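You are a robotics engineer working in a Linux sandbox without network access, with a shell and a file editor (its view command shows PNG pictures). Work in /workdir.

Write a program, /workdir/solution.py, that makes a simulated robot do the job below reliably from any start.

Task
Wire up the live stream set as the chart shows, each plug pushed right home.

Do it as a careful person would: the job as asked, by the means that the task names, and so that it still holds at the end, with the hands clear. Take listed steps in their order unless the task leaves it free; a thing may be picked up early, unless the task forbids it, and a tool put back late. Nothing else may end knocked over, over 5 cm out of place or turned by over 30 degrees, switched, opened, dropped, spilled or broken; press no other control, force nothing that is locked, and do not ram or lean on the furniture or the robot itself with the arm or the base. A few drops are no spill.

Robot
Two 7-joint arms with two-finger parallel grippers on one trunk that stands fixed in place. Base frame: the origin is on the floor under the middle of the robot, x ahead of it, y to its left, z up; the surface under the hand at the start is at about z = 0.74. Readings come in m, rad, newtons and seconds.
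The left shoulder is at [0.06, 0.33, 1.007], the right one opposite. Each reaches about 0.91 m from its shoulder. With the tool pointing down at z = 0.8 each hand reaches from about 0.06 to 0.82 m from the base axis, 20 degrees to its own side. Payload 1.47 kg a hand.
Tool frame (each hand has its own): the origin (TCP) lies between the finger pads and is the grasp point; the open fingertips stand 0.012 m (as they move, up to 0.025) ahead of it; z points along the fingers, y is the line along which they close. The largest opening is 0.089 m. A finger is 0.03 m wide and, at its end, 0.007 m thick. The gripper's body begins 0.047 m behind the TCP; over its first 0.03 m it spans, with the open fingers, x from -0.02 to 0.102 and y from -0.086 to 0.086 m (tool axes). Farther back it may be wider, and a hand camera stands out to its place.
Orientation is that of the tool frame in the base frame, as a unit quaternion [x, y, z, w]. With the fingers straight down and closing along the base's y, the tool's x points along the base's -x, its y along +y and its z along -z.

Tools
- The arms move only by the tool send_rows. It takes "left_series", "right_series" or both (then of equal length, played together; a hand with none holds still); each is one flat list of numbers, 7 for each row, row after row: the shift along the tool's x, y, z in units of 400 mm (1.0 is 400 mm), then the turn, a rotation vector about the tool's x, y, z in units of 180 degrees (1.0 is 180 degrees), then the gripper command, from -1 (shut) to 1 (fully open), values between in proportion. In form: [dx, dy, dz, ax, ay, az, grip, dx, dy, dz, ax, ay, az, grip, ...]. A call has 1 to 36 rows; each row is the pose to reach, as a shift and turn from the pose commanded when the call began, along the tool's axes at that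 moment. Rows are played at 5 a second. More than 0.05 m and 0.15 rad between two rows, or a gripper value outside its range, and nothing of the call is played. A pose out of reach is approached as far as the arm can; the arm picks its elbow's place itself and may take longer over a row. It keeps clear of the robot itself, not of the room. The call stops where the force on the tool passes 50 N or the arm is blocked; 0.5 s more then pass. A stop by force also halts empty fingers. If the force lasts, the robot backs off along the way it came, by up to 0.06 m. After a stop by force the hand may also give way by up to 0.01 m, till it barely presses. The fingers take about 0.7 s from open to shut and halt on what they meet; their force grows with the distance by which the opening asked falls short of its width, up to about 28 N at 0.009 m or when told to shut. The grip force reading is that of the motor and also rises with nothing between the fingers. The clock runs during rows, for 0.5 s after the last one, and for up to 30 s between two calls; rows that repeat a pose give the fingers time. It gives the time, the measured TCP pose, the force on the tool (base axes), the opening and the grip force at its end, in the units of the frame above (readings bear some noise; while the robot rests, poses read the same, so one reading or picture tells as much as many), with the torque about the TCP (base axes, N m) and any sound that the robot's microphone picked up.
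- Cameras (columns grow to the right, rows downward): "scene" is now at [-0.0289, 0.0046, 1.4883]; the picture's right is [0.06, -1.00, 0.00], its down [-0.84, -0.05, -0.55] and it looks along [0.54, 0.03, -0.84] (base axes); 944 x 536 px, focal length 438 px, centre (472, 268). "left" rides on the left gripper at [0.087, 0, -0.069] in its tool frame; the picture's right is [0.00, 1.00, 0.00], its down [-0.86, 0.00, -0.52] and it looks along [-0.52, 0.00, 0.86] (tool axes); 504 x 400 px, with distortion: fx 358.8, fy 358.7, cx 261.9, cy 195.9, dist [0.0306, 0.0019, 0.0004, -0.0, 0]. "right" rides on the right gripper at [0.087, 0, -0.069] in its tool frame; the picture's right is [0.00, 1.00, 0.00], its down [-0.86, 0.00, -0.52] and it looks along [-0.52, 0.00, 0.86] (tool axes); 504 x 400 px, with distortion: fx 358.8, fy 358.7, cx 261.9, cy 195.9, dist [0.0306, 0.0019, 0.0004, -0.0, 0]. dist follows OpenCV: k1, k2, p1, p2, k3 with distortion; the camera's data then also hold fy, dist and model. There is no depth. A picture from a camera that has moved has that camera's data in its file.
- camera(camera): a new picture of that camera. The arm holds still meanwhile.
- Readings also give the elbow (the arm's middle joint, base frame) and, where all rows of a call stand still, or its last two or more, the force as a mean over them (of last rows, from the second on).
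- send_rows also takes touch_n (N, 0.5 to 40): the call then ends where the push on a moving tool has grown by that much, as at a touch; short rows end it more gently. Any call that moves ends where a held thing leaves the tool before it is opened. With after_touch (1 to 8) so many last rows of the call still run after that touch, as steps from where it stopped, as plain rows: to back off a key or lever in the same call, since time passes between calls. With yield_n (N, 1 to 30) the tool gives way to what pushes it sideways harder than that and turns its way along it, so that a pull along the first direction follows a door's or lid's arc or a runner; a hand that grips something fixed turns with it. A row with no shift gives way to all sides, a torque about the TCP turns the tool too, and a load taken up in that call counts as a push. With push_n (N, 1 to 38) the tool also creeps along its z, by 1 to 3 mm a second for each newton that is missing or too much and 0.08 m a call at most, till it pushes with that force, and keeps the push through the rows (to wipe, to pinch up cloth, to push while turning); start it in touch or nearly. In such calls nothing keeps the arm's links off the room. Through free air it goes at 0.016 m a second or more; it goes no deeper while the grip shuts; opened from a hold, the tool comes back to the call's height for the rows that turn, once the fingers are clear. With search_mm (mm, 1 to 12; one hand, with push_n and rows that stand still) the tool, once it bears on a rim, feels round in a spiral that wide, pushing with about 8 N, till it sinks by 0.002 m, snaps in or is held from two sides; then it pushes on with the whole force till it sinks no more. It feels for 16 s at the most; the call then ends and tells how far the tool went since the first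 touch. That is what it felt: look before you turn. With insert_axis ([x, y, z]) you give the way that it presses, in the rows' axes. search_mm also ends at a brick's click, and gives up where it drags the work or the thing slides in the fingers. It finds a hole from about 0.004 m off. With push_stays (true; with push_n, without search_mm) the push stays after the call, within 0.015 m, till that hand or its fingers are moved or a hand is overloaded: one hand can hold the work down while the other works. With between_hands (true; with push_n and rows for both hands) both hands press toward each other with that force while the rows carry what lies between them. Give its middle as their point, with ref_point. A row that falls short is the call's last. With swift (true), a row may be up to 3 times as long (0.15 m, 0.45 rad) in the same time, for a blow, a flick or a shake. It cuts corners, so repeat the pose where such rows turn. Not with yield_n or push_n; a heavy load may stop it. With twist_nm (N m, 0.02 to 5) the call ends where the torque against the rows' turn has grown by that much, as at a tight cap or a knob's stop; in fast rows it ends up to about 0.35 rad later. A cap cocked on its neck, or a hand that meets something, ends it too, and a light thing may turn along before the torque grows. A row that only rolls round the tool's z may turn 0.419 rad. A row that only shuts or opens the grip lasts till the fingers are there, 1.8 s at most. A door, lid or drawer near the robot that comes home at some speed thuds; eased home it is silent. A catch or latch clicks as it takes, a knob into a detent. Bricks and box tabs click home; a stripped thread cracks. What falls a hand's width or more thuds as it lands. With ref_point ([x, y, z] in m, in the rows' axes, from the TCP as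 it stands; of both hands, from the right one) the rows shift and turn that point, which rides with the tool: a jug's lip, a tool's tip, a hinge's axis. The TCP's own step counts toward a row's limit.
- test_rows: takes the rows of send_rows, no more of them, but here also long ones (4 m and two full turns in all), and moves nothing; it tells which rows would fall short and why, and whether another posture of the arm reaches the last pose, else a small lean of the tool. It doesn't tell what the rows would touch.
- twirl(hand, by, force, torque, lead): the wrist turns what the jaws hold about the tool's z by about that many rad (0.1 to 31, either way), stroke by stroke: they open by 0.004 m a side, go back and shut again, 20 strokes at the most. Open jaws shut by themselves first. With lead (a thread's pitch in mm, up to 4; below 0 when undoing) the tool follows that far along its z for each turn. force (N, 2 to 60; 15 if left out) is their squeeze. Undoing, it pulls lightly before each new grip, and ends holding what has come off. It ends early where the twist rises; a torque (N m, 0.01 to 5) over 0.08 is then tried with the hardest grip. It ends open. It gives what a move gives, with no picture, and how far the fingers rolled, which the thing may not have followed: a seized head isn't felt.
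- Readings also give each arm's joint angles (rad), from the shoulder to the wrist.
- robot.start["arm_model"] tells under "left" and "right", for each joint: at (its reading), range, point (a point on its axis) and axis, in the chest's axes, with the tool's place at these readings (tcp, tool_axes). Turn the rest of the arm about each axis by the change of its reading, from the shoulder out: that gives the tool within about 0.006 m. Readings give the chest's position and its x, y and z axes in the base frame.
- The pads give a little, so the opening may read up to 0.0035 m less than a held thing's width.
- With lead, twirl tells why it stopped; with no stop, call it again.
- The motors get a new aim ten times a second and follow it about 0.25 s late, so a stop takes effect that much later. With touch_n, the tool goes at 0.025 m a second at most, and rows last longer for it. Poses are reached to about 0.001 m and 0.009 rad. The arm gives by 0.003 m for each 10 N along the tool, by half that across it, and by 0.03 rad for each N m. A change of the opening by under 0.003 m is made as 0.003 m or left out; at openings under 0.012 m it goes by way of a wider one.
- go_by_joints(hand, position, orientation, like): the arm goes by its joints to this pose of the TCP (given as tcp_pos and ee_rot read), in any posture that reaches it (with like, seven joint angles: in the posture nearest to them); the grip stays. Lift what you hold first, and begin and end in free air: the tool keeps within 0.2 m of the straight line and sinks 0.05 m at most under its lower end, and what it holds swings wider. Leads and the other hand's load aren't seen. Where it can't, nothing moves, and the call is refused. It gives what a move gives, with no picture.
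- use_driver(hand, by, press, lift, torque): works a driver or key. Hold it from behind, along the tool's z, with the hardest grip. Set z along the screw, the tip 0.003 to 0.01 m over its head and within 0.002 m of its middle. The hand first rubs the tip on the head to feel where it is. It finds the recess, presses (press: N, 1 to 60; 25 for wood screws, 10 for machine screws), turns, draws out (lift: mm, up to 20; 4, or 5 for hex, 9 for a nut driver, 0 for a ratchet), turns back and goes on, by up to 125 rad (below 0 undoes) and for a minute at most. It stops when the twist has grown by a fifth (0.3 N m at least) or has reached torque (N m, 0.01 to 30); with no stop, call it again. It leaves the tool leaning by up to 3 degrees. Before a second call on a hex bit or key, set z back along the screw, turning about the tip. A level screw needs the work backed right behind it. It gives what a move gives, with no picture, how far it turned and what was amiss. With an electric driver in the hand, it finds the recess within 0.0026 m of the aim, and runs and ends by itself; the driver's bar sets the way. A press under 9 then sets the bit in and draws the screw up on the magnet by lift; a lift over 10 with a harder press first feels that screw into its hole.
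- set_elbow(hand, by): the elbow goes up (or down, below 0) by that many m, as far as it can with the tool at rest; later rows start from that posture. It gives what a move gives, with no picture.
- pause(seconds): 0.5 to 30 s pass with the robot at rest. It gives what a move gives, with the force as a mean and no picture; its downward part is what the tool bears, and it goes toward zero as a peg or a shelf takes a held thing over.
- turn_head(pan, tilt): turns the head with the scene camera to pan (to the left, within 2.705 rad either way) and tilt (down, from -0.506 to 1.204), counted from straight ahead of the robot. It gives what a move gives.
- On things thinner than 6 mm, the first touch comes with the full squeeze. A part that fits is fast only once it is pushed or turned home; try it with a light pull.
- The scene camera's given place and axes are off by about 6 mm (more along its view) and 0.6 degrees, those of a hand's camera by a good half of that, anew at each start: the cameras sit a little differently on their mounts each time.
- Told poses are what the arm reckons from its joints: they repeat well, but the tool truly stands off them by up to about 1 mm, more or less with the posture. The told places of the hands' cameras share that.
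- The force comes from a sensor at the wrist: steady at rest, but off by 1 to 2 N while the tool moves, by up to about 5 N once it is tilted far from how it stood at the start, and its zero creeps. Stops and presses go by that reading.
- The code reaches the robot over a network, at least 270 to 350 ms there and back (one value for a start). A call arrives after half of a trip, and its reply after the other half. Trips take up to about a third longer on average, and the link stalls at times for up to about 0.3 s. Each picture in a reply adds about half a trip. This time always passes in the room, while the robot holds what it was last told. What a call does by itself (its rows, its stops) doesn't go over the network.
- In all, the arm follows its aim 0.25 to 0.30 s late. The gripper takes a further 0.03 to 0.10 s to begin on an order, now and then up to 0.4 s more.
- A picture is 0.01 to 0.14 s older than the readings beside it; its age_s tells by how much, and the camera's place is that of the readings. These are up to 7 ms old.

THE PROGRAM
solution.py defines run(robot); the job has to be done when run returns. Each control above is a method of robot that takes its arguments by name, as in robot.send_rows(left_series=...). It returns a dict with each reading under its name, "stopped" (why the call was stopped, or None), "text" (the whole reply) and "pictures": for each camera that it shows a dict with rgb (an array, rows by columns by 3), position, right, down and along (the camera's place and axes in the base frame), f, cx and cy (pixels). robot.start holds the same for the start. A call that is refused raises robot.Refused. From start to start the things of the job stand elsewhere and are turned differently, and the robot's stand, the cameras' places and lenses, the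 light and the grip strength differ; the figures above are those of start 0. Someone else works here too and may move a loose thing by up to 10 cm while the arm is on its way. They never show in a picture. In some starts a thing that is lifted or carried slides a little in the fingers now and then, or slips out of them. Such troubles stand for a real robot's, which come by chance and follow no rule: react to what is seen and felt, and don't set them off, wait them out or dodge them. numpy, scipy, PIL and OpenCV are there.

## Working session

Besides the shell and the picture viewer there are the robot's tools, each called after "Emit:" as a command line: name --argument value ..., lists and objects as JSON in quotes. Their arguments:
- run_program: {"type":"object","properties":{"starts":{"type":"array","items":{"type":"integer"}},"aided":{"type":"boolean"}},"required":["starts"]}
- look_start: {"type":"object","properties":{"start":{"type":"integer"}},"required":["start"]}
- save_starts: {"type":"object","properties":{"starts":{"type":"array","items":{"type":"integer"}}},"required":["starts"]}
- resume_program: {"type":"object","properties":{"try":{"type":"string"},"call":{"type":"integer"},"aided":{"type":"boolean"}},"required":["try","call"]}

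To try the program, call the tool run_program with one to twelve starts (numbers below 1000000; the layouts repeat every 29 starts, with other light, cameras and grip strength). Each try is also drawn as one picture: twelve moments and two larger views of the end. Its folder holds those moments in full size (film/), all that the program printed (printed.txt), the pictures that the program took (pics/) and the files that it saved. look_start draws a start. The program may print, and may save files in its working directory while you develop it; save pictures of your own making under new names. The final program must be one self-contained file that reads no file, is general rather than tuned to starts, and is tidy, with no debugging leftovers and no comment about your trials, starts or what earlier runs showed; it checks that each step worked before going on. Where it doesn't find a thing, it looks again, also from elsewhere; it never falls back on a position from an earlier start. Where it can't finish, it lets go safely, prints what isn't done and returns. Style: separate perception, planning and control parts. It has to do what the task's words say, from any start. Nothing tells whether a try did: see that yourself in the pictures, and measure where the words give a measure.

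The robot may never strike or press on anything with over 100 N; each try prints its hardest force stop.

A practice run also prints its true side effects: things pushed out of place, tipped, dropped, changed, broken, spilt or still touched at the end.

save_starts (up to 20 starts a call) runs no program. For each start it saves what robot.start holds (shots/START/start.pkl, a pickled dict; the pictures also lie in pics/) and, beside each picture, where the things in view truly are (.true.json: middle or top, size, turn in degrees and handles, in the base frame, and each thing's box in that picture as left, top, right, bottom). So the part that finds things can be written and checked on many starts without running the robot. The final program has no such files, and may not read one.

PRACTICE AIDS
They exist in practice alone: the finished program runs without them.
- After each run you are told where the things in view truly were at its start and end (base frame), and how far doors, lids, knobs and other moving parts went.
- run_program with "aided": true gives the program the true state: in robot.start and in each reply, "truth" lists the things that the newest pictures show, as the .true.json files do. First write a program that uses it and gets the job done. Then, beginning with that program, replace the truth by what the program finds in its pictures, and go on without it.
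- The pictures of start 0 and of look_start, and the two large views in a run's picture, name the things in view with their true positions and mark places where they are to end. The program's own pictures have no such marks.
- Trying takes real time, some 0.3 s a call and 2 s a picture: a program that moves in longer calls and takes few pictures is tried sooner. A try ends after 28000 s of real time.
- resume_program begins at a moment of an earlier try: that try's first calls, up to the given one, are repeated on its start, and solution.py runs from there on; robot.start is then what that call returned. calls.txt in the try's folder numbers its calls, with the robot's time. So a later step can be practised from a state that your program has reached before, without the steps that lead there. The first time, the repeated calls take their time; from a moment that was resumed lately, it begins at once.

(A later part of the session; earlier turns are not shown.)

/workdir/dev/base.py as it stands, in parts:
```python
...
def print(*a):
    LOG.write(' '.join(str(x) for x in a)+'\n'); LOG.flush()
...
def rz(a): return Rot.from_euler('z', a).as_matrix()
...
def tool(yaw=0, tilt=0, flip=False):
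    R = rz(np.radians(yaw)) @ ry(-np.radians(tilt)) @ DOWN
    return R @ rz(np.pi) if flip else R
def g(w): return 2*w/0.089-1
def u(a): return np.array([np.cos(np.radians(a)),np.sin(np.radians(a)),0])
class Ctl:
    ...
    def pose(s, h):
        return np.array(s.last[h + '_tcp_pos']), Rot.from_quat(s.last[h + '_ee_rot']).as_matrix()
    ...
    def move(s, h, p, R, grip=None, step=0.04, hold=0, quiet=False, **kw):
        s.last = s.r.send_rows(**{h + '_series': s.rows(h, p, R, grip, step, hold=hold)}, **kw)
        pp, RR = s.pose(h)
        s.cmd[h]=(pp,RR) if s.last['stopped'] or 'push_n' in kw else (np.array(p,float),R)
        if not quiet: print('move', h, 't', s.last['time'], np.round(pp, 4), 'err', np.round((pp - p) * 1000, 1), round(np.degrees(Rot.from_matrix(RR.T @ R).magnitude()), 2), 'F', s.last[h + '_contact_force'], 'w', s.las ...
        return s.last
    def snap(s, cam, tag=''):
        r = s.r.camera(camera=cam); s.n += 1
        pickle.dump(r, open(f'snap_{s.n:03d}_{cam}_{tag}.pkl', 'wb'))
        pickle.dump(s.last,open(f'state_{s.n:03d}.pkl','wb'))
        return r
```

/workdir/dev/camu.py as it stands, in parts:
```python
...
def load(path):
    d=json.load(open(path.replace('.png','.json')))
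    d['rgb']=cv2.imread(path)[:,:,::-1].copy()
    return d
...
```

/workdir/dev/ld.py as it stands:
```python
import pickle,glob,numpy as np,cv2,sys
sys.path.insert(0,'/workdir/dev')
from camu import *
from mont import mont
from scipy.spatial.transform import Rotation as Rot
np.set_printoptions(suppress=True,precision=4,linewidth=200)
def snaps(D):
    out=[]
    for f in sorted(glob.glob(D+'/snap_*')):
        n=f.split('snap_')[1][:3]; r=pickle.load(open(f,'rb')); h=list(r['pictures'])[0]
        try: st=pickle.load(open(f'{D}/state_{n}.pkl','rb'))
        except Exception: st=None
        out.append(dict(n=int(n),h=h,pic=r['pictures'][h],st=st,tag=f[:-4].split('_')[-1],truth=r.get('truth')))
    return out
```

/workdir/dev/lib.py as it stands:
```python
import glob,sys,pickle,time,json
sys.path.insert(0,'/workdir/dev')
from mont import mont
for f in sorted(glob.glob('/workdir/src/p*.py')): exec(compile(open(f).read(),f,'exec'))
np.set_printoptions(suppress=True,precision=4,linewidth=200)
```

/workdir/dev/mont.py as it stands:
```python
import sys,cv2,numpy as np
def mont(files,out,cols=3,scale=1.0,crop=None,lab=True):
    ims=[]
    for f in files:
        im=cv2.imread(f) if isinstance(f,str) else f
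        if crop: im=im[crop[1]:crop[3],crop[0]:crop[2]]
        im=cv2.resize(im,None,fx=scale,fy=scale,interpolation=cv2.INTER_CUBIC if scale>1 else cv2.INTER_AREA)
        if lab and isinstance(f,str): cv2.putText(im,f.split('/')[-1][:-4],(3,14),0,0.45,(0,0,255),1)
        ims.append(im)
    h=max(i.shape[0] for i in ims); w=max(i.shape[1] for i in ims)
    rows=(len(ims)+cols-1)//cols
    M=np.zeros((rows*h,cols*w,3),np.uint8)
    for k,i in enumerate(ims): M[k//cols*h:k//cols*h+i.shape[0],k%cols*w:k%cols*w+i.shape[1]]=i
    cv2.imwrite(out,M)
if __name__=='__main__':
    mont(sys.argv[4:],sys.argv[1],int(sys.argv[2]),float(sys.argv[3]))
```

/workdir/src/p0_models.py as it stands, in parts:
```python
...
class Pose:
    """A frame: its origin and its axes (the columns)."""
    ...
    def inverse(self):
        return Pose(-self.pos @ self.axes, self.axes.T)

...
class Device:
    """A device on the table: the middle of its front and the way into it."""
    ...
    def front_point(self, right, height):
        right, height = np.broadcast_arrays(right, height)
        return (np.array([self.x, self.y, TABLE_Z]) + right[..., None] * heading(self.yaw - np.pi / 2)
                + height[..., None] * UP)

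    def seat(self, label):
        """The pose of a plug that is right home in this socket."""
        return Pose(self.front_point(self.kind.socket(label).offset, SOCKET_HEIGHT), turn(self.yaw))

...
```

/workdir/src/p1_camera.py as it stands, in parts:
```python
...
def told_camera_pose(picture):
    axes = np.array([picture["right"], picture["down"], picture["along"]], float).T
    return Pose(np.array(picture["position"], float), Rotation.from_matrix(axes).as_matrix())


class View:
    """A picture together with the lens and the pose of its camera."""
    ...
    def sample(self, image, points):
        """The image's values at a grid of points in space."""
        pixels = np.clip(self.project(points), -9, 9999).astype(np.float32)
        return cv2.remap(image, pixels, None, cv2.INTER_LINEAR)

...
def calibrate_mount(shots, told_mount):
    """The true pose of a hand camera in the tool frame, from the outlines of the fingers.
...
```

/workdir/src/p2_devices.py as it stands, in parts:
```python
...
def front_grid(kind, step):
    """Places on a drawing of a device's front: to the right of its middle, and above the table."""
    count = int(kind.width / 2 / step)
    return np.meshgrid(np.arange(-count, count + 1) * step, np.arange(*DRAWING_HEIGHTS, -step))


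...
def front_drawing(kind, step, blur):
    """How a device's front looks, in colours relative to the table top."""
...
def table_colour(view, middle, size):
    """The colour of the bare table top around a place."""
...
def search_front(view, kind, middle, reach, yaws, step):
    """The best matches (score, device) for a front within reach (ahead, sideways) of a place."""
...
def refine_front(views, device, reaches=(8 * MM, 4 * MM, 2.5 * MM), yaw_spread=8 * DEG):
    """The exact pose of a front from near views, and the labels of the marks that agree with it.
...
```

View /workdir/v/a.png

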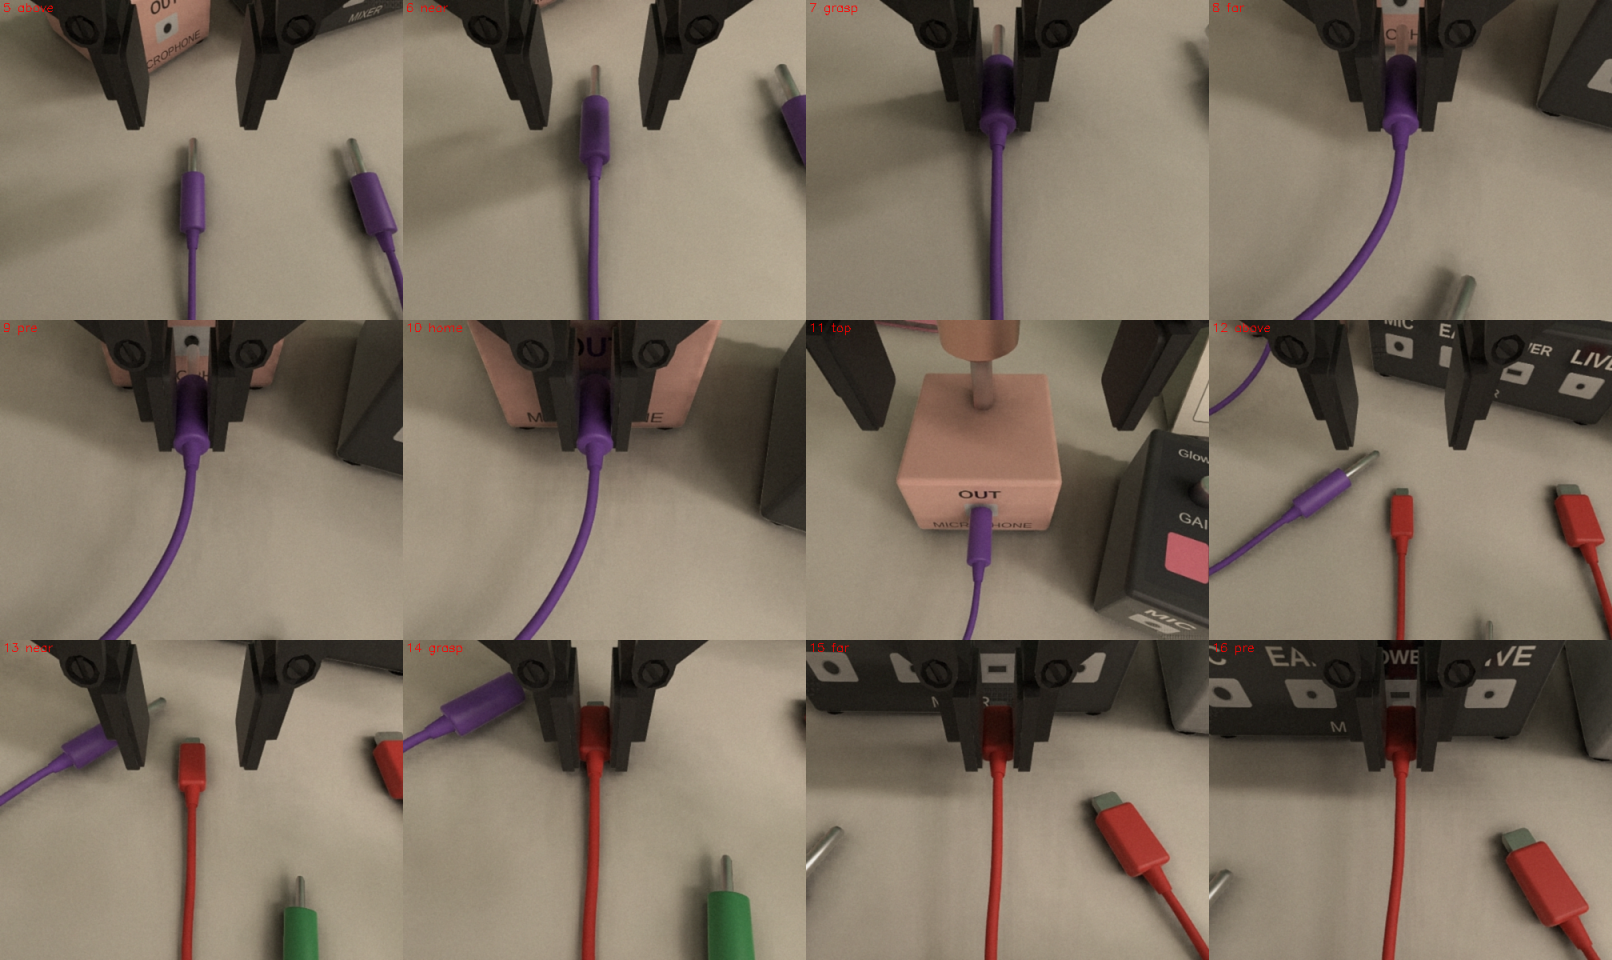

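```bash
cd /workdir/dev && cat > t2.py <<'EOF'
from lib import *
from ld import snaps
DEV0={'microphone':(0.6439,0.3122,21),'mixer':(0.6188,0.1303,-0.5),'charger':(0.5904,-0.066,-9.1),'phone dock':(0.5841,-0.2262,-6.6),'ring light':(0.5887,-0.3956,0)}
def views(D):
    M={h:pickle.load(open(D+f'/mount_{h}.pkl','rb')) for h in HANDS}
    out=[]
    for s in snaps(D):
        told,true=M[s['h']]
        s['v']=View(s['pic'],told_camera_pose(s['pic'])@told.inverse()@true); out.append(s)
    return out
if __name__=='__main__':
  for D in sorted(glob.glob('../runs/009_*'))[:2]:
    for s in views(D):
        line=''
        for n,(x,y,a) in DEV0.items():
            d=Device(DEVICES[n],x+0.002,y-0.002,(a+1)*DEG); t=time.time()
            r,seen=refine_front([s['v']],d)
            if r: line+=f'{n[:3]} {(r.x-x)*1e3:.1f} {(r.y-y)*1e3:.1f} {r.yaw/DEG-a:.1f} n={len(seen)} holes={sum(p=="hole" for p,_ in seen)} t={time.time()-t:.2f} | '
        if line: print(s['n'],s['tag'],line)
EOF
python t2.py; ls ../runs/006_start0; cat e4.py
```

```text
5 above mic 0.8 0.4 -0.4 n=6 holes=1 t=0.08 | mix 0.1 1.9 -0.4 n=5 holes=0 t=0.11 | 
12 above mix 0.4 0.7 -0.3 n=6 holes=2 t=0.07 | 
15 far mix 0.0 0.5 -0.1 n=5 holes=2 t=0.11 | 
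16 pre mix 0.3 0.2 0.4 n=8 holes=3 t=0.05 | 
17 home mix 7.6 -2.3 2.4 n=8 holes=2 t=0.11 | 
19 above rin -1.7 -0.0 -0.1 n=5 holes=1 t=0.04 | 
30 pre cha -0.1 0.3 0.3 n=5 holes=3 t=0.03 | 
31 home cha 0.8 0.3 0.1 n=4 holes=2 t=0.06 | 
32 top cha 0.2 0.5 0.0 n=7 holes=2 t=0.08 | 
33 above cha -0.8 0.1 0.2 n=6 holes=2 t=0.04 | 
37 pre pho -0.1 0.0 0.1 n=4 holes=2 t=0.03 | 
38 home pho 5.5 2.6 -1.2 n=5 holes=1 t=0.04 | 
39 top pho 5.2 2.7 -2.0 n=8 holes=2 t=0.04 | 
5 above mic -0.6 0.8 -0.4 n=6 holes=1 t=0.03 | 
16 pre mix -0.5 0.3 0.9 n=7 holes=3 t=0.05 | 
17 home mix 8.6 -2.3 2.0 n=5 holes=2 t=0.05 | 
19 above rin -1.3 0.3 0.1 n=5 holes=1 t=0.03 | 
30 pre cha -1.1 0.3 -0.2 n=5 holes=3 t=0.05 | 
37 pre pho -0.4 0.3 -0.1 n=4 holes=2 t=0.04 | 
38 home pho 8.1 2.3 -2.8 n=4 holes=1 t=0.06 | 
cal.pkl
calls.txt
film
film.png
log.txt
pics
printed.txt
snap_001_left_fing.pkl
snap_002_left_fing.pkl
snap_003_left_fing.pkl
snap_004_left_fing.pkl
snap_005_left_fing.pkl
snap_006_left_ba.pkl
snap_007_left_ba.pkl
snap_008_left_ba.pkl
snap_009_left_ba.pkl
snap_010_left_ba.pkl
snap_011_left_ba.pkl
snap_012_left_ba.pkl
snap_013_left_ba.pkl
snap_014_left_ba.pkl
snap_015_left_ba.pkl
snap_016_left_ba.pkl
snap_017_left_dev.pkl
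snap_018_left_dev.pkl
snap_019_left_dev.pkl
snap_020_left_dev.pkl
snap_021_left_dev.pkl
snap_022_left_dev.pkl
snap_023_left_dev.pkl
snap_024_left_dev.pkl
snap_025_right_fing.pkl
snap_026_right_fing.pkl
snap_027_right_fing.pkl
snap_028_right_fing.pkl
snap_029_right_fing.pkl
snap_030_right_ba.pkl
snap_031_right_ba.pkl
snap_032_right_ba.pkl
snap_033_right_ba.pkl
snap_034_right_ba.pkl
snap_035_right_ba.pkl
snap_036_right_ba.pkl
snap_037_right_ba.pkl
snap_038_right_ba.pkl
snap_039_right_ba.pkl
snap_040_right_ba.pkl
snap_041_right_dev.pkl
snap_042_right_dev.pkl
snap_043_right_dev.pkl
snap_044_right_dev.pkl
snap_045_right_dev.pkl
snap_046_right_dev.pkl
snap_047_right_dev.pkl
snap_048_right_dev.pkl
snap_049_right_dev.pkl
snap_050_right_dev.pkl
snap_051_right_dev.pkl
snap_052_right_dev.pkl
snap_053_scene.pkl
solution.py
state_001.pkl
state_002.pkl
state_003.pkl
state_004.pkl
state_005.pkl
state_006.pkl
state_007.pkl
state_008.pkl
state_009.pkl
state_010.pkl
state_011.pkl
state_012.pkl
state_013.pkl
state_014.pkl
state_015.pkl
state_016.pkl
state_017.pkl
state_018.pkl
state_019.pkl
state_020.pkl
state_021.pkl
state_022.pkl
state_023.pkl
state_024.pkl
state_025.pkl
state_026.pkl
state_027.pkl
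state_028.pkl
state_029.pkl
state_030.pkl
state_031.pkl
state_032.pkl
state_033.pkl
state_034.pkl
state_035.pkl
state_036.pkl
state_037.pkl
state_038.pkl
state_039.pkl
state_040.pkl
state_041.pkl
state_042.pkl
state_043.pkl
state_044.pkl
state_045.pkl
state_046.pkl
state_047.pkl
state_048.pkl
state_049.pkl
state_050.pkl
state_051.pkl
state_052.pkl
def g(w): return 2*w/0.089-1
def u(a): return np.array([np.cos(np.radians(a)),np.sin(np.radians(a)),0])
CAMP=np.array([0.087,0,-0.069]); CAMA=np.array([-0.515,0,0.857])
def view(c,h,tgt,yaw,tilt,dist,roll=0,tag=''):
    R=tool(yaw,tilt)@Rot.from_rotvec(CAMA*np.radians(roll)).as_matrix()
    p=np.array(tgt)-R@(CAMP+CAMA*dist)
    c.move(h,p,R,hold=2); c.snap(h,tag)
    pickle.dump(c.last,open(f'state_{c.n:03d}.pkl','wb'))
def run(robot):
    c = Ctl(robot)
    c.move('right',[0.35,-0.35,1.0],tool())
    for h,sy in (('left',1),('right',-1)):
        for w in (0.089,0.065,0.04,0.015,0.089):
            c.move(h,[0.42,sy*0.53,0.83],tool(0,10),grip=g(w),hold=4); c.snap(h,'_fing')
            pickle.dump(c.last,open(f'state_{c.n:03d}.pkl','wb'))
        c.move(h,[0.42,sy*0.4,0.9],tool(0,10))
        T=[0.62,0.13,0.774] if h=='left' else [0.595,-0.15,0.774]
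        for yaw,tilt,dist,roll in ((0,30,0.22,0),(0,30,0.3,0),(30,25,0.24,0),(-30,25,0.24,0),(0,0,0.25,0),(30,0,0.25,0),(-30,0,0.25,0),(0,25,0.24,35),(0,25,0.24,-35),(0,38,0.22,0),(0,15,0.2,0)):
            view(c,h,T,yaw,tilt,dist,roll,'_ba')
        for T in ([[0.64,0.325,0.774],[0.6,-0.06,0.774]] if h=='left' else [[0.598,-0.40,0.774],[0.59,-0.225,0.774],[0.6,-0.06,0.774]]):
            for yaw,tilt,dist in ((0,32,0.2),(-25,25,0.22),(25,25,0.22),(0,0,0.25)):
                view(c,h,T,yaw,tilt,dist,0,'_dev')
        c.move(h,[0.35,sy*0.4,1.0],tool())
    c.snap('scene')
```

```bash
cd /workdir/dev && cat e7.py; for s in 0 29 58 87; do echo == $s; cat ../runs/009_start$s/log.txt; done; cat ../runs/012_start58/log.txt; python -c "
import pickle
s=pickle.load(open('../shots/0/start.pkl','rb')); print(s.keys()); print(s['arm_model'])"
```

```text
def job(c,name,h,cen,yaw,total,pin,sock,syaw):
    gp=np.array(cen)+u(yaw)*(total/2-pin-0.019); gp[2]=0.7665
    c.move(h,gp+[0,0,0.07]+u(yaw)*0.02,tool(yaw),grip=g(0.04),quiet=True); c.snap(h,'above')
    c.move(h,gp+[0,0,0.025],tool(yaw),quiet=True); c.snap(h,'near')
    c.move(h,gp,tool(yaw),step=0.015,hold=1,quiet=True)
    c.move(h,gp,tool(yaw),grip=-1,hold=3,quiet=True); dz=c.pose(h)[0][2]-cen[2]; c.snap(h,'grasp')
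    c.move(h,gp+[0,0,0.04],tool(yaw),step=0.015,quiet=True)
    home=np.array(sock)-u(syaw)*0.019+[0,0,dz]; R=tool(syaw); L=rz(np.radians(syaw))
    tgt=home-u(syaw)*(pin+0.005)
    c.move(h,tgt-u(syaw)*0.02,R,step=0.015,hold=1,quiet=True); c.snap(h,'far')
    c.move(h,tgt,R,step=0.005,hold=1,quiet=True); c.snap(h,'pre')
    out=f'{name} off {np.round(L.T@(c.pose(h)[0]-tgt)*1000,1)[1:]} '
    if pin>0.02: c.move(h,home-u(syaw)*0.016,R,step=0.003,quiet=True)
    for k in range(40):
        dn=0
        if k and F[0]<-6.5:
            dn=np.clip((max(14,-F[0])-F[2])/3000,0,0.003)
        c.move(h,c.cmd[h][0]+u(syaw)*(0.002 if dn<0.002 else 0.0005)-[0,0,dn],R,hold=2,quiet=True)
        d=(c.pose(h)[0]-home)@u(syaw); F=L.T@c.last[h+'_contact_force']
        if F[0]<-1: out+=f'{d*1000:.1f}:{-F[0]:.0f}/{F[2]:.0f}/{(c.pose(h)[0]-home)[2]*1000:.1f} '
        if c.extra(): out+=str(c.extra())
        if F[0]<-33 or d>0.004 or 'heard' in c.last: break
    print(out)
    c.snap(h,'home'); print('   pitch',np.degrees(Rot.from_matrix(R.T@c.pose(h)[1]).as_rotvec()).round(1),c.last[h+'_ft_torque'])
    c.move(h,*c.pose(h),hold=2,quiet=True)
    c.move(h,*c.cmd[h],grip=g(0.03),hold=2,quiet=True)
    c.move(h,c.cmd[h][0]+[0,0,0.04],R,quiet=True)
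    c.move(h,c.cmd[h][0]+[0.03,0,0.05],R,grip=1,quiet=True); c.snap(h,'top')
    c.move(h,c.cmd[h][0]+[-0.1,0,0.0],R,quiet=True)
def run(robot):
    c = Ctl(robot)
    c.move('left',[0.4,0.3,0.95],tool(),quiet=True); c.move('right',[0.4,-0.3,0.95],tool(),quiet=True)
    for h,sy in (('left',1),('right',-1)):
        for w in (0.089,0.04):
            c.move(h,[0.40,sy*0.3,0.83],tool(0,0),grip=g(w),hold=4,quiet=True); c.snap(h,'fing')
    job(c,'jack','left',[0.523,0.345,0.7475],-24,0.076,0.030,[0.6439,0.3122,0.7742],21)
    job(c,'usbc','left',[0.497,0.149,0.745],20,0.044,0.0065,[0.6186,0.1083,0.7742],-0.5)
    c.move('left',[0.4,0.35,0.95],tool(),quiet=True)
    job(c,'barrel','right',[0.44,-0.417,0.7465],-3,0.050,0.0095,[0.5887,-0.3956,0.7739],0)
    job(c,'usba','right',[0.414,-0.072,0.745],-9,0.051,0.012,[0.5904,-0.066,0.7739],-9.1)
    job(c,'mini','right',[0.451,-0.024,0.746],9,0.052,0.014,[0.5868,-0.2025,0.7739],-6.6)
== 0
jack off [ 0.2 -0.2] -17.8:8 -14.2:6 -12.6:7 -12.2:9 -11.6:12 -10.7:16 -8.9:15 -7.7:16 -6.2:16 -1.4:9 0.7:8 3.1:9 5.4:9 
usbc off [ 0.  -0.2] -7.1:3 -6.5:5 -5.7:9 -5.3:13 -4.8:16 -2.4:16 -0.3:16 0.9:17 5.1:10 
barrel off [0.2 0.2] -7.0:3 -5.6:5 -4.5:7 -3.8:9 -3.1:12 0.0:11 [('heard', 'snap')]
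usba off [-0.1 -0.2] -9.6:2 -8.5:4 -7.9:7 -6.9:9 -6.1:11 -6.0:14 -2.9:12 -0.7:11 [('heard', 'snap')]
mini off [-0.2  0.3] -9.5:1 -8.1:3 -6.8:6 -4.6:6 -3.6:6 -3.0:10 -1.0:10 0.5:11 2.1:11 4.2:11 
== 29
jack off [0.2 0.2] -15.0:4 -13.2:3 -11.9:5 -11.2:8 -10.4:10 -9.6:13 -6.7:11 -4.8:11 -2.7:11 -0.7:11 [('heard', 'snap')]
usbc off [ 0.2 -0.1] -6.3:3 -5.6:5 -5.5:10 -5.4:14 -3.1:14 -2.2:14 0.7:13 2.4:13 6.0:9 
barrel off [ 0.2 -0.1] -7.1:3 -6.3:4 -5.0:7 -4.3:10 -3.6:13 -1.0:13 0.9:13 [('heard', 'snap')]
usba off [0.5 0. ] -10.7:3 -9.9:5 -9.0:7 -8.7:10 -8.6:14 -6.4:13 -4.7:14 -2.7:13 1.9:8 4.2:8 
mini off [-0.1 -0.1] -10.2:3 -9.4:4 -7.3:5 -5.8:6 -5.2:9 -4.7:11 -3.6:13 -2.2:14 -0.1:14 1.5:14 3.7:15 7.8:9 
== 58
jack off [-0.   0.4] -15.3:5 -13.7:5 -12.1:6 -11.4:7 -10.9:12 -10.1:15 -8.1:16 -6.7:15 -4.9:15 -2.4:15 -0.3:14 1.6:15 [('heard', 'snap')]
usbc off [-0.5  0.2] -6.1:2 -5.3:5 -5.1:10 -4.8:14 -2.4:12 -1.1:14 1.3:14 1.4:17 5.4:13 [('heard', 'snap')]
barrel off [-0.3 -0.3] -7.7:3 -6.8:5 -5.8:9 -4.7:10 -4.2:14 -3.7:17 -2.7:21 1.4:16 [('heard', 'snap')]
usba off [ 0.1 -0.3] -9.9:3 -9.1:4 -8.5:7 -7.6:9 -6.6:12 -6.5:15 -4.4:14 -0.8:11 1.1:12 [('heard', 'snap')]
mini off [ 0.2 -0.6] -9.7:1 -8.8:2 -7.7:4 -5.9:4 -4.4:6 -3.3:9 -2.6:12 -2.1:15 0.6:13 2.1:14 [('heard', 'snap')]
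== 87
jack off [ 0.3 -0.1] -15.8:4 -13.8:4 -12.5:6 -11.9:8 -11.0:12 -10.4:15 -8.7:14 -6.5:13 -3.9:14 -2.4:14 -0.2:13 1.0:14 [('heard', 'snap')]
usbc off [-0.4 -0.4] -6.5:2 -5.4:4 -5.1:10 -4.4:13 -3.4:14 -0.9:14 0.7:13 2.4:14 5.8:9 
barrel off [ 0.1 -0.2] -6.6:2 -5.3:4 -4.5:7 -3.4:9 -2.3:12 0.1:11 [('heard', 'snap')]
usba off [0.4 0.3] -10.0:2 -8.4:5 -8.3:6 -7.2:9 -6.4:11 -5.6:13 -3.5:13 -0.6:10 0.2:12 [('heard', 'snap')]
mini off [-0.1  0.7] -9.3:1 -7.9:2 -7.1:5 -6.4:7 -3.3:6 -3.0:9 -2.2:12 -0.8:12 1.7:12 3.3:12 7.1:9 
jack touch [-11.1   0.4  -0.7] [ 0.3  0.2 -1.5] [0.06 0.12 0.01] [('stopped', "stopped in row 15 (left hand): the force on the tool changed by as much as was asked; the commanded pose now lies on the row's line, as far along as the tool got")]
jack push [-10.3   0.2  -0.5] [-9.3  3.   1.4] [0.15 0.17 0.15] []
jack axis0 [-6.6  0.1 -0.8] [-7.1  0.7  0.1] [0.06 0.18 0.03] []
jack axis0 [-2.2 -0.1 -0.6] [-8.8  3.1  1.6] [0.14 0.14 0.12] []
jack axis2 [-0.9 -0.4 -0.6] [-10.2   2.7   1.8] [0.05 0.15 0.14] []
jack axis2 [ 0.8 -0.7 -0.6] [-10.5   2.3   1.2] [0.1  0.14 0.1 ] []
barrel touch [-6.5  1.   0.2] [-0.2 -0.1 -0.2] [-0.02 -0.02  0.  ] [('stopped', "stopped in row 8 (right hand): the force on the tool changed by as much as was asked; the commanded pose now lies on the row's line, as far along as the tool got")]
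barrel push [-5.3  0.8  0.3] [-9.7  0.4  4.2] [-0.01  0.05  0.01] []
barrel axis0 [-3.9  0.9  0.3] [-7.5 -0.2  2.5] [0.02 0.04 0.  ] []
barrel axis0 [-3.4  0.9  0.3] [-8.4  0.   3.6] [0.01 0.04 0.01] []
barrel axis2 [-3.5  0.9  0.1] [-10.   -0.1   3.9] [0.01 0.07 0.01] []
barrel axis2 [-3.1  0.7  0.2] [-7.7  0.2  2.9] [-0.05  0.06  0.02] []
dict_keys(['stopped', 'text', 'time', 'left_tcp_pos', 'left_ee_rot', 'left_contact_force', 'left_ft_torque', 'left_width', 'left_gripper_force', 'left_joint angles', 'left_elbow', 'right_tcp_pos', 'right_ee_rot', 'right_contact_force', 'right_ft_torque', 'right_width', 'right_gripper_force', 'right_joint angles', 'right_elbow', 'chest position', 'chest axes', 'head pan, tilt', 'pictures', 'arm_model'])
{'left': {'at': [1.06273, -0.37315, -0.38258, 2.08148, -0.13823, 1.4104, -2.41554], 'range': [[-3.05433, 3.05433], [-2.02458, 2.05949], [-3.05433, 3.05433], [-0.05236, 3.15905], [-3.05433, 3.05433], [-1.65806, 3.10669], [-3.05433, 3.05433]], 'point': [[0.06, 0.33, 0.0], [0.06, 0.33, 0.0], [0.008, 0.4233, 0.2728], [0.0472, 0.3932, 0.2906], [0.3163, 0.1685, 0.3115], [0.3163, 0.1685, 0.3115], [0.373, 0.118, 0.2145]], 'axis': [[0.0, 0.0, -1.0], [0.8737, 0.4865, 0.0], [0.1773, -0.3184, -0.9312], [0.6414, 0.7551, -0.1361], [-0.7379, 0.6556, 0.1602], [0.6642, 0.7476, 0.0], [0.0004, -0.0003, 1.0]], 'slides': [False, False, False, False, False, False, False], 'tcp': [0.373, 0.1181, 0.0647], 'tool_axes': [[-1.0, 0.0003, 0.0004], [0.0003, 1.0, 0.0003], [-0.0004, 0.0003, -1.0]]}, 'right': {'at': [1.43885, -0.50981, -0.85067, 2.09893, -0.38135, 1.40813, -2.41938], 'range': [[-3.05433, 3.05433], [-2.02458, 2.05949], [-3.05433, 3.05433], [-0.05236, 3.15905], [-3.05433, 3.05433], [-1.65806, 3.10669], [-3.05433, 3.05433]], 'point': [[0.06, -0.33, 0.0],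 [0.06, -0.33, 0.0], [0.0412, -0.4717, 0.2557], [0.0843, -0.447, 0.2726], [0.366, -0.2379, 0.2882], [0.366, -0.2379, 0.2882], [0.4231, -0.1878, 0.1912]], 'axis': [[0.0, 0.0, 1.0], [-0.9913, 0.1316, 0.0], [-0.0642, -0.4838, 0.8728], [-0.5673, 0.7373, 0.3669], [0.7415, 0.6511, -0.1619], [-0.6599, 0.7514, -0.0004], [0.0003, -0.0003, -1.0]], 'slides': [False, False, False, False, False, False, False], 'tcp': [0.4232, -0.1879, 0.0414], 'tool_axes': [[-1.0, 0.0016, -0.0003], [0.0016, 1.0, -0.0003], [0.0003, -0.0003, -1.0]]}}
```

```bash
cd /workdir && cat > dev/e10.py <<'EOF'
FIX={}
def look(c,h,tag):
    pic=c.snap(h,tag)['pictures'][h]
    return View(pic,told_camera_pose(pic)@FIX[h])
def job(c,name,h,cen,yaw,total,pin,dev,label,order):
    gp=np.array(cen)+u(yaw)*(total/2-pin-0.019); gp[2]=0.7665
    c.move(h,gp+[0,0,0.04],tool(yaw),grip=g(0.04),quiet=True)
    c.move(h,gp,tool(yaw),step=0.015,hold=1,quiet=True)
    c.move(h,gp,tool(yaw),grip=-1,hold=3,quiet=True); dz=c.pose(h)[0][2]-cen[2]
    c.move(h,gp+[0,0,0.04],tool(yaw),step=0.015,quiet=True)
    syaw=dev.yaw/DEG; sock=dev.seat(label).pos
    home=np.array(sock)-u(syaw)*0.019+[0,0,dz]; R=tool(syaw); L=rz(np.radians(syaw))
    tgt=home-u(syaw)*(pin+0.005)
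    c.move(h,tgt-u(syaw)*0.02,R,step=0.015,hold=1,quiet=True)
    c.move(h,tgt,R,step=0.005,hold=1,quiet=True)
    st={'dev':dev,'snap':False}
    def rep(t):
        d,seen=refine_front([look(c,h,'w')],st['dev'],yaw_spread=2*DEG)
        if d: st['dev']=d
        cr=L.T@(st['dev'].seat(label).pos-sock)*1000; tp=L.T@(c.pose(h)[0]-home)*1000
        st['snap']|='heard' in c.last
        print(name,t,'depth %.1f'%(tp[0]-cr[0]),'tool',tp.round(1),'dev',cr[:2].round(1),'%.1f'%(st['dev'].yaw/DEG-syaw),len(seen),(L.T@c.last[h+'_contact_force']).round(1),c.last.get('heard',''),(c.last['stopped'] or '')[:30])
    rep('pre')
    c.move(h,home,R,step=0.002,touch_n=7,quiet=True)
    c.move(h,*c.cmd[h],hold=10,push_n=9,insert_axis=[-1,0,0],quiet=True); rep('push')
    W={'yaw':(5,0.05/np.pi),'pitch':(4,0.05/np.pi),'roll':(3,0.12/np.pi),'lat':(1,0.002/0.4),'vert':(2,0.002/0.4)}
    for push in (9,11):
      for k in order:
        ax,amp=W[k]; rows=[]
        for a in np.sin(np.arange(1,33)/8*2*np.pi)*amp:
            w=[0]*6; w[ax]=float(a); rows+=w+[-1]
        rows+=[0]*6+[-1]
        c.last=c.r.send_rows(**{h+'_series':rows},push_n=push,insert_axis=[-1,0,0],ref_point=[-0.019-pin*0.6,0,float(dz)]); c.cmd[h]=c.pose(h); rep(f'{k} {push}')
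        if st['snap']: break
      if st['snap']: break
    c.move(h,*c.pose(h),hold=2,quiet=True)
    c.move(h,*c.cmd[h],grip=g(0.03),hold=2,quiet=True)
    c.move(h,c.cmd[h][0]+[0,0,0.04],R,quiet=True)
    c.move(h,c.cmd[h][0]+[0.03,0,0.05],R,grip=1,quiet=True); c.snap(h,'top')
    c.move(h,c.cmd[h][0]+[-0.1,0,0.0],R,quiet=True)
def run(robot):
    c = Ctl(robot)
    c.move('left',[0.4,0.3,0.95],tool(),quiet=True); c.move('right',[0.4,-0.3,0.95],tool(),quiet=True)
    for h,sy in (('left',1),('right',-1)):
        sh=[];M=[]
        for w in (0.089,0.04):
            c.move(h,[0.40,sy*0.3,0.83],tool(0,0),grip=g(w),hold=4,quiet=True); pic=c.snap(h,'fing')['pictures'][h]
            sh.append((pic,c.last[h+'_width'])); M.append(Pose(*c.pose(h)).inverse()@told_camera_pose(pic))
        FIX[h]=M[0].inverse()@calibrate_mount(sh,M[0])
    k=int(robot.start['left_tcp_pos'][0]*1e4)%5
    O=['yaw','pitch','roll','lat','vert']; O=O[k:]+O[:k]
    job(c,'usbc','left',[0.497,0.149,0.745],20,0.044,0.0065,Device(DEVICES['mixer'],0.6188,0.1303,-0.5*DEG),'POWER',O)
    c.move('left',[0.4,0.35,0.95],tool(),quiet=True)
    job(c,'usba','right',[0.414,-0.072,0.745],-9,0.051,0.012,Device(DEVICES['charger'],0.5904,-0.066,-9.1*DEG),'PHONE',O[2:]+O[:2])
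EOF
cat src/p*.py dev/base.py dev/e10.py > solution.py; python -c "import solution"; rm -f log.txt
```

```text
(no output)
```

Emit:
run_program --starts '[0,29]'

```text
start 0: the program ran to its end; ended at 184 s after 71 calls; force stops 0; side effects: none; picture: runs/013_start0/film.png
truly, at the start (base frame, m): purple lead middle [0.385, 0.347, 0.743]; purple plug middle [0.523, 0.345, 0.747], turned -114.0 degrees; purple plug middle [0.479, 0.246, 0.747], turned -114.0 degrees; red lead middle [0.406, 0.059, 0.743]; red plug middle [0.497, 0.149, 0.745], turned -70.0 degrees; red plug middle [0.533, 0.047, 0.745], turned -70.0 degrees; green lead middle [0.324, 0.01, 0.743]; green plug middle [0.433, 0.083, 0.746], turned -80.0 degrees; green plug middle [0.451, -0.024, 0.746], turned -81.0 degrees; blue lead middle [0.291, -0.108, 0.741]; blue plug middle [0.414, -0.072, 0.745], turned -99.0 degrees; blue plug middle [0.398, -0.178, 0.745], turned -99.0 degrees; yellow lead middle [0.326, -0.357, 0.743]; yellow plug middle [0.446, -0.309, 0.746], turned -93.0 degrees; yellow plug middle [0.44, -0.417, 0.746], turned -93.0 degrees; phone dock middle [0.645, -0.233, 0.844], turned -97.0 degrees
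truly, at the end (base frame, m): purple lead middle [0.385, 0.347, 0.743]; purple plug middle [0.523, 0.345, 0.747], turned -114.0 degrees; purple plug middle [0.479, 0.246, 0.747], turned -114.0 degrees; red lead middle [0.459, 0.08, 0.753]; red plug middle [0.606, 0.107, 0.774], turned -91.0 degrees; red plug middle [0.533, 0.047, 0.745], turned -70.0 degrees; green lead middle [0.324, 0.01, 0.743]; green plug middle [0.433, 0.083, 0.746], turned -80.0 degrees; green plug middle [0.451, -0.024, 0.746], turned -81.0 degrees; blue lead middle [0.409, -0.052, 0.75]; blue plug middle [0.574, -0.062, 0.774], turned -99.0 degrees; blue plug middle [0.403, -0.182, 0.745], turned -143.0 degrees; yellow lead middle [0.326, -0.357, 0.743]; yellow plug middle [0.446, -0.309, 0.746], turned -93.0 degrees; yellow plug middle [0.44, -0.417, 0.746], turned -93.0 degrees; charger middle [0.651, -0.075, 0.773], turned -99.0 degrees

start 29: the program ran to its end; ended at 210 s after 77 calls; force stops 0; side effects: none; picture: runs/013_start29/film.png
truly, at the start (base frame, m): purple lead middle [0.385, 0.347, 0.743]; purple plug middle [0.523, 0.345, 0.747], turned -114.0 degrees; purple plug middle [0.479, 0.246, 0.747], turned -114.0 degrees; red lead middle [0.406, 0.059, 0.743]; red plug middle [0.497, 0.149, 0.745], turned -70.0 degrees; red plug middle [0.533, 0.047, 0.745], turned -70.0 degrees; green lead middle [0.324, 0.01, 0.743]; green plug middle [0.433, 0.083, 0.746], turned -80.0 degrees; green plug middle [0.451, -0.024, 0.746], turned -81.0 degrees; blue lead middle [0.291, -0.108, 0.741]; blue plug middle [0.414, -0.072, 0.745], turned -99.0 degrees; blue plug middle [0.398, -0.178, 0.745], turned -99.0 degrees; yellow lead middle [0.326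, -0.357, 0.743]; yellow plug middle [0.446, -0.309, 0.746], turned -93.0 degrees; yellow plug middle [0.44, -0.417, 0.746], turned -93.0 degrees; ring light middle [0.655, -0.395, 0.929], turned -90.0 degrees
truly, at the end (base frame, m): purple lead middle [0.385, 0.347, 0.743]; purple plug middle [0.523, 0.345, 0.747], turned -114.0 degrees; purple plug middle [0.479, 0.246, 0.747], turned -114.0 degrees; red lead middle [0.459, 0.08, 0.752]; red plug middle [0.607, 0.107, 0.774], turned -91.0 degrees; red plug middle [0.533, 0.047, 0.745], turned -70.0 degrees; green lead middle [0.324, 0.01, 0.743]; green plug middle [0.433, 0.083, 0.746], turned -80.0 degrees; green plug middle [0.451, -0.024, 0.746], turned -80.0 degrees; blue lead middle [0.494, -0.054, 0.755]; blue plug middle [0.674, -0.078, 0.775], turned -99.0 degrees; blue plug middle [0.407, -0.187, 0.745], turned 178.0 degrees; yellow lead middle [0.326, -0.357, 0.743]; yellow plug middle [0.446, -0.309, 0.746], turned -93.0 degrees; yellow plug middle [0.44, -0.417, 0.746], turned -93.0 degrees; charger middle [0.751, -0.089, 0.773], turned -98.0 degrees
```

```bash
cd /workdir && for d in $(ls -d runs/* | tail -2); do echo $d; cat $d/log.txt; done
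```

```text
runs/013_start0
usbc pre depth -11.1 tool [-11.9  -0.4  -0.5] dev [-0.8 -0.3] 0.1 8 [-0.3  0.1 -0.1]  
usbc push depth -5.4 tool [-5.9 -0.7  0.2] dev [-0.5 -0. ] -0.0 7 [-9.4  1.3  4.2]  
usbc pitch 9 depth -4.2 tool [-4.9 -0.4  0.2] dev [-0.7 -0. ] 0.0 7 [-7.   0.7  3.2]  
usbc roll 9 depth -3.6 tool [-3.9 -0.8 -0.3] dev [-0.4 -0.3] 0.0 7 [-9.1  1.   4. ]  
usbc lat 9 depth -3.4 tool [-3.8 -0.8 -0.3] dev [-0.4 -0.3] -0.0 7 [-8.7  1.5  3.9]  
usbc vert 9 depth -3.1 tool [-3.7 -0.8 -0.3] dev [-0.6 -0.2] 0.0 7 [-11.5   1.6   4.8]  
usbc yaw 9 depth -3.5 tool [-3.8 -0.6 -0.4] dev [-0.3 -0.2] 0.0 7 [-8.6  1.   3.9]  
usbc pitch 11 depth -2.5 tool [-2.8 -0.3 -0.2] dev [-0.3 -0.1] 0.0 6 [-10.    1.4   3.8]  
usbc roll 11 depth -0.8 tool [-0.7 -0.8 -2.8] dev [ 0.1 -0.4] 0.3 8 [-9.8  0.6  0.4]  
usbc lat 11 depth -0.7 tool [-0.5 -0.8 -2.8] dev [ 0.2 -0.4] 0.3 6 [-10.1   1.    0.6]  
usbc vert 11 depth 1.2 tool [ 4.  -2.  -2.6] dev [ 2.8 -1.6] 1.2 7 [-11.2  -0.2   0.7] snap 
usba pre depth -16.5 tool [-16.7  -0.9   0.5] dev [-0.2  0.1] 0.2 5 [-0.4  0.1  0. ]  
usba push depth -6.5 tool [-6.4  0.4  0.2] dev [0.1 0. ] 0.2 4 [-6.7  0.1  0. ]  
usba lat 9 depth -6.0 tool [-6.2  0.6  0.2] dev [-0.2 -0.2] 0.2 4 [-11.1  -3.    3.4]  
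usba vert 9 depth -5.9 tool [-6.   0.6  0.2] dev [-0.1 -0.1] 0.2 4 [-10.3  -2.4   2.1]  
usba yaw 9 depth -5.5 tool [-5.6  0.6  0.4] dev [-0.1 -0.1] 0.2 4 [-8.2 -0.6  0.4]  
usba pitch 9 depth -4.1 tool [-3.9  0.2  0. ] dev [0.2 0.2] 0.1 4 [-7.3 -0.8  0.5]  
usba roll 9 depth -1.4 tool [-0.9  0.2 -0.8] dev [ 0.6 -0. ] 0.2 4 [-9.3 -0.9 -0.2] snap 
runs/013_start29
usbc pre depth -11.2 tool [-11.6  -0.3   0.4] dev [-0.4  0.4] -0.0 6 [-0.1  0.1 -0.2]  
usbc push depth -4.9 tool [-5.4 -0.4  0.3] dev [-0.5  0.8] -0.1 6 [-8.8  1.4  3.8]  
usbc pitch 9 depth -4.4 tool [-4.3 -0.1  0.3] dev [0.1 0.8] -0.1 5 [-6.8  1.8  3. ]  
usbc roll 9 depth -3.1 tool [-3.  -0.3 -1. ] dev [0.1 0.7] 0.1 5 [-8.5  0.   2.3]  
usbc lat 9 depth -3.0 tool [-2.9 -0.3 -1. ] dev [0.1 0.6] 0.1 5 [-7.9  0.9  2.2]  
usbc vert 9 depth -2.7 tool [-2.7 -0.3 -0.9] dev [-0.   0.3] 0.1 5 [-10.7   2.9   3.5]  
usbc yaw 9 depth -2.9 tool [-2.6 -0.3 -1. ] dev [0.3 0.3] 0.1 5 [-8.1  1.5  2.3]  
usbc pitch 11 depth -1.8 tool [-1.1 -0.3 -1.1] dev [0.7 0. ] 0.3 5 [-9.2  1.1  2.5]  
usbc roll 11 depth 0.2 tool [ 3.  -1.3 -3.3] dev [ 2.8 -1.1] 1.0 5 [-9.2  0.7  0. ]  
usbc lat 11 depth 0.4 tool [ 5.2 -1.9 -3.5] dev [ 4.8 -2.1] 1.7 5 [-9.7 -0.4  0.1] snap 
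usba pre depth -16.7 tool [-16.7  -1.    0.8] dev [0. 0.] 0.0 0 [ 0.1 -0.5  0.2]  
usba push depth -7.5 tool [-7.4  0.4  0.1] dev [0.1 0.1] 0.0 4 [-8.8 -2.4  0. ]  
usba lat 9 depth -6.8 tool [-6.7  0.6  0.1] dev [0.1 0.1] 0.0 0 [-9.2 -0.9 -0.3]  
usba vert 9 depth -6.5 tool [-6.4  0.7  0.2] dev [0.1 0.1] 0.0 0 [-10.6  -1.8   0.5]  
usba yaw 9 depth -6.2 tool [-5.9  0.7  0.2] dev [0.3 0.2] 0.0 4 [-8.8 -2.6 -0.1]  
usba pitch 9 depth -4.7 tool [-4.4  0.9 -0.1] dev [0.3 0.7] -0.1 4 [-6.9 -0.5 -1.1]  
usba roll 9 depth -2.0 tool [-1.7  1.1  0.4] dev [0.3 0.7] -0.1 0 [-9.5 -1.7 -0.7]  
usba lat 11 depth 11.9 tool [12.2  0.3  0.2] dev [0.3 0.7] -0.1 0 [-6.7 -1.3 -0.7]  
usba vert 11 depth 38.4 tool [38.7  0.4  0.5] dev [0.3 0.7] -0.1 0 [-7.3 -2.2 -0.5]  
usba yaw 11 depth 69.0 tool [69.3  0.9  0.4] dev [0.3 0.7] -0.1 0 [-8.9 -1.5  0. ]  
usba pitch 11 depth 101.0 tool [101.3   1.2   0.1] dev [0.3 0.7] -0.1 0 [-5.4  0.1 -1. ] snap 
```

```bash
cd /workdir/dev && cat > t3.py <<'EOF'
from lib import *
from t2 import DEV0
r=pickle.load(open('../runs/006_start0/snap_053_scene.pkl','rb'))
V=[View(r['pictures']['scene'])]+[View(pickle.load(open(f'../shots/{s}/start.pkl','rb'))['pictures']['scene']) for s in (29,58,87)]
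ims=[]
for n,(x,y,a) in DEV0.items():
    k=DEVICES[n]
    dr=front_drawing(k,1*MM,1.8*MM)
    ims.append(np.clip(dr[:,:,::-1]*180,0,255).astype(np.uint8))
    for v in V:
        res=search_front(v,k,np.array([x,y]),(0.03,0.03),np.array([a])*DEG,1.5*MM)
        d=res[0][1]
        tc=table_colour(v,(x-0.15,y),(0.2,0.6))
        im=v.sample(v.rgb,d.front_point(*front_grid(k,1*MM)))/tc
        print(n,round(res[0][0],2),round(d.x-x,3),round(d.y-y,3),tc,np.median(im[12:68].reshape(-1,3),0),np.median(im[:7].reshape(-1,3),0),np.median(im[-5:].reshape(-1,3),0))
        ims.append(np.clip(im[:,:,::-1]*180,0,255).astype(np.uint8))
mont(ims,'../v/a.png',5,1.7)
cv2.imwrite('../v/b.png',V[0].picture['rgb'][:,:,::-1])
EOF
python t3.py
```

```text
microphone 0.56 0.017 0.015 [178.7881 170.6621 153.6621] [0.9148 0.741  0.7224] [0.9845 0.7926 0.7691] [0.651  0.6312 0.6289]
microphone -0.12 -0.011 0.028 [164.8965 156.1938 138.8247] [0.904  0.7892 0.7786] [1.0542 0.8494 0.8316] [0.8127 0.7763 0.7838]
microphone 0.25 0.01 0.013 [145.2539 139.5078 118.1147] [0.9846 0.7973 0.7921] [1.1065 0.8839 0.8718] [0.7619 0.7431 0.7577]
microphone -0.11 0.017 0.01 [204.1729 198.1899 175.0215] [0.3397 0.3224 0.3388] [0.8646 0.7329 0.7235] [0.7017 0.6192 0.6098]
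mixer 0.87 0.015 0.01 [181.3516 173.2578 156.1162] [0.2763 0.2747 0.2746] [0.2857 0.2934 0.3   ] [0.6502 0.6406 0.6439]
mixer 0.88 0.0 -0.005 [174.3555 165.9961 149.4111] [0.3135 0.3054 0.3047] [0.2978 0.3007 0.3103] [0.6822 0.6681 0.6721]
mixer 0.88 0.013 0.001 [153.3066 147.2378 126.3193] [0.2923 0.2909 0.2894] [0.3015 0.3071 0.3176] [0.7199 0.7123 0.7196]
mixer 0.86 0.008 0.006 [212.4785 206.8037 182.9346] [0.2886 0.2886 0.2894] [0.2986 0.3072 0.3187] [0.7827 0.78   0.7873]
charger 0.75 0.014 0.006 [184.9746 176.7119 159.2217] [0.694  0.6973 0.7201] [0.89   0.9201 0.9765] [0.7128 0.7065 0.7089]
charger 0.73 0.0 -0.008 [192.8965 183.5938 166.1797] [0.6334 0.6305 0.6436] [0.8269 0.8554 0.9007] [0.685  0.6753 0.6801]
charger 0.77 0.012 0.0 [167.9868 162.     140.0195] [0.6809 0.6857 0.7082] [0.8969 0.9293 0.9878] [0.6896 0.6801 0.6829]
charger 0.72 0.006 0.005 [224.8599 219.4365 194.397 ] [0.6914 0.6992 0.7261] [0.8948 0.9253 0.9797] [0.7472 0.7412 0.7465]
phone dock 0.83 0.013 0.003 [193.6016 185.3281 167.4668] [0.8414 0.8291 0.8211] [1.0769 1.0632 1.0711] [0.7316 0.7254 0.7197]
phone dock 0.83 0.0 -0.009 [214.3818 204.6035 185.7568] [0.8001 0.7847 0.7738] [0.9877 0.9746 0.9773] [0.679  0.6693 0.6628]
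phone dock 0.85 0.009 0.001 [185.2207 178.6855 155.0723] [0.8035 0.7924 0.7825] [1.0552 1.0439 1.0541] [0.6934 0.6864 0.684 ]
phone dock 0.81 0.006 0.004 [241.1699 236.2075 209.3203] [0.8186 0.8046 0.8029] [1.0322 1.0307 1.0458] [0.7104 0.7054 0.703 ]
ring light 0.53 0.014 0.0 [206.0049 198.438  179.4219] [0.488  0.6882 0.6743] [0.5548 0.8062 0.8159] [0.6694 0.6683 0.6623]
ring light 0.53 0.001 -0.009 [229.4883 221.7539 201.79  ] [0.5018 0.6926 0.689 ] [0.5612 0.794  0.8028] [0.6497 0.6547 0.6574]
ring light 0.53 0.01 0.002 [198.8125 192.5    167.7451] [0.4797 0.6813 0.6663] [0.5364 0.7945 0.8033] [0.6563 0.6602 0.6565]
ring light 0.53 0.006 0.005 [254.4375 254.0996 229.4844] [0.5014 0.6893 0.6771] [0.5657 0.8004 0.7985] [0.7361 0.7407 0.7372]
```

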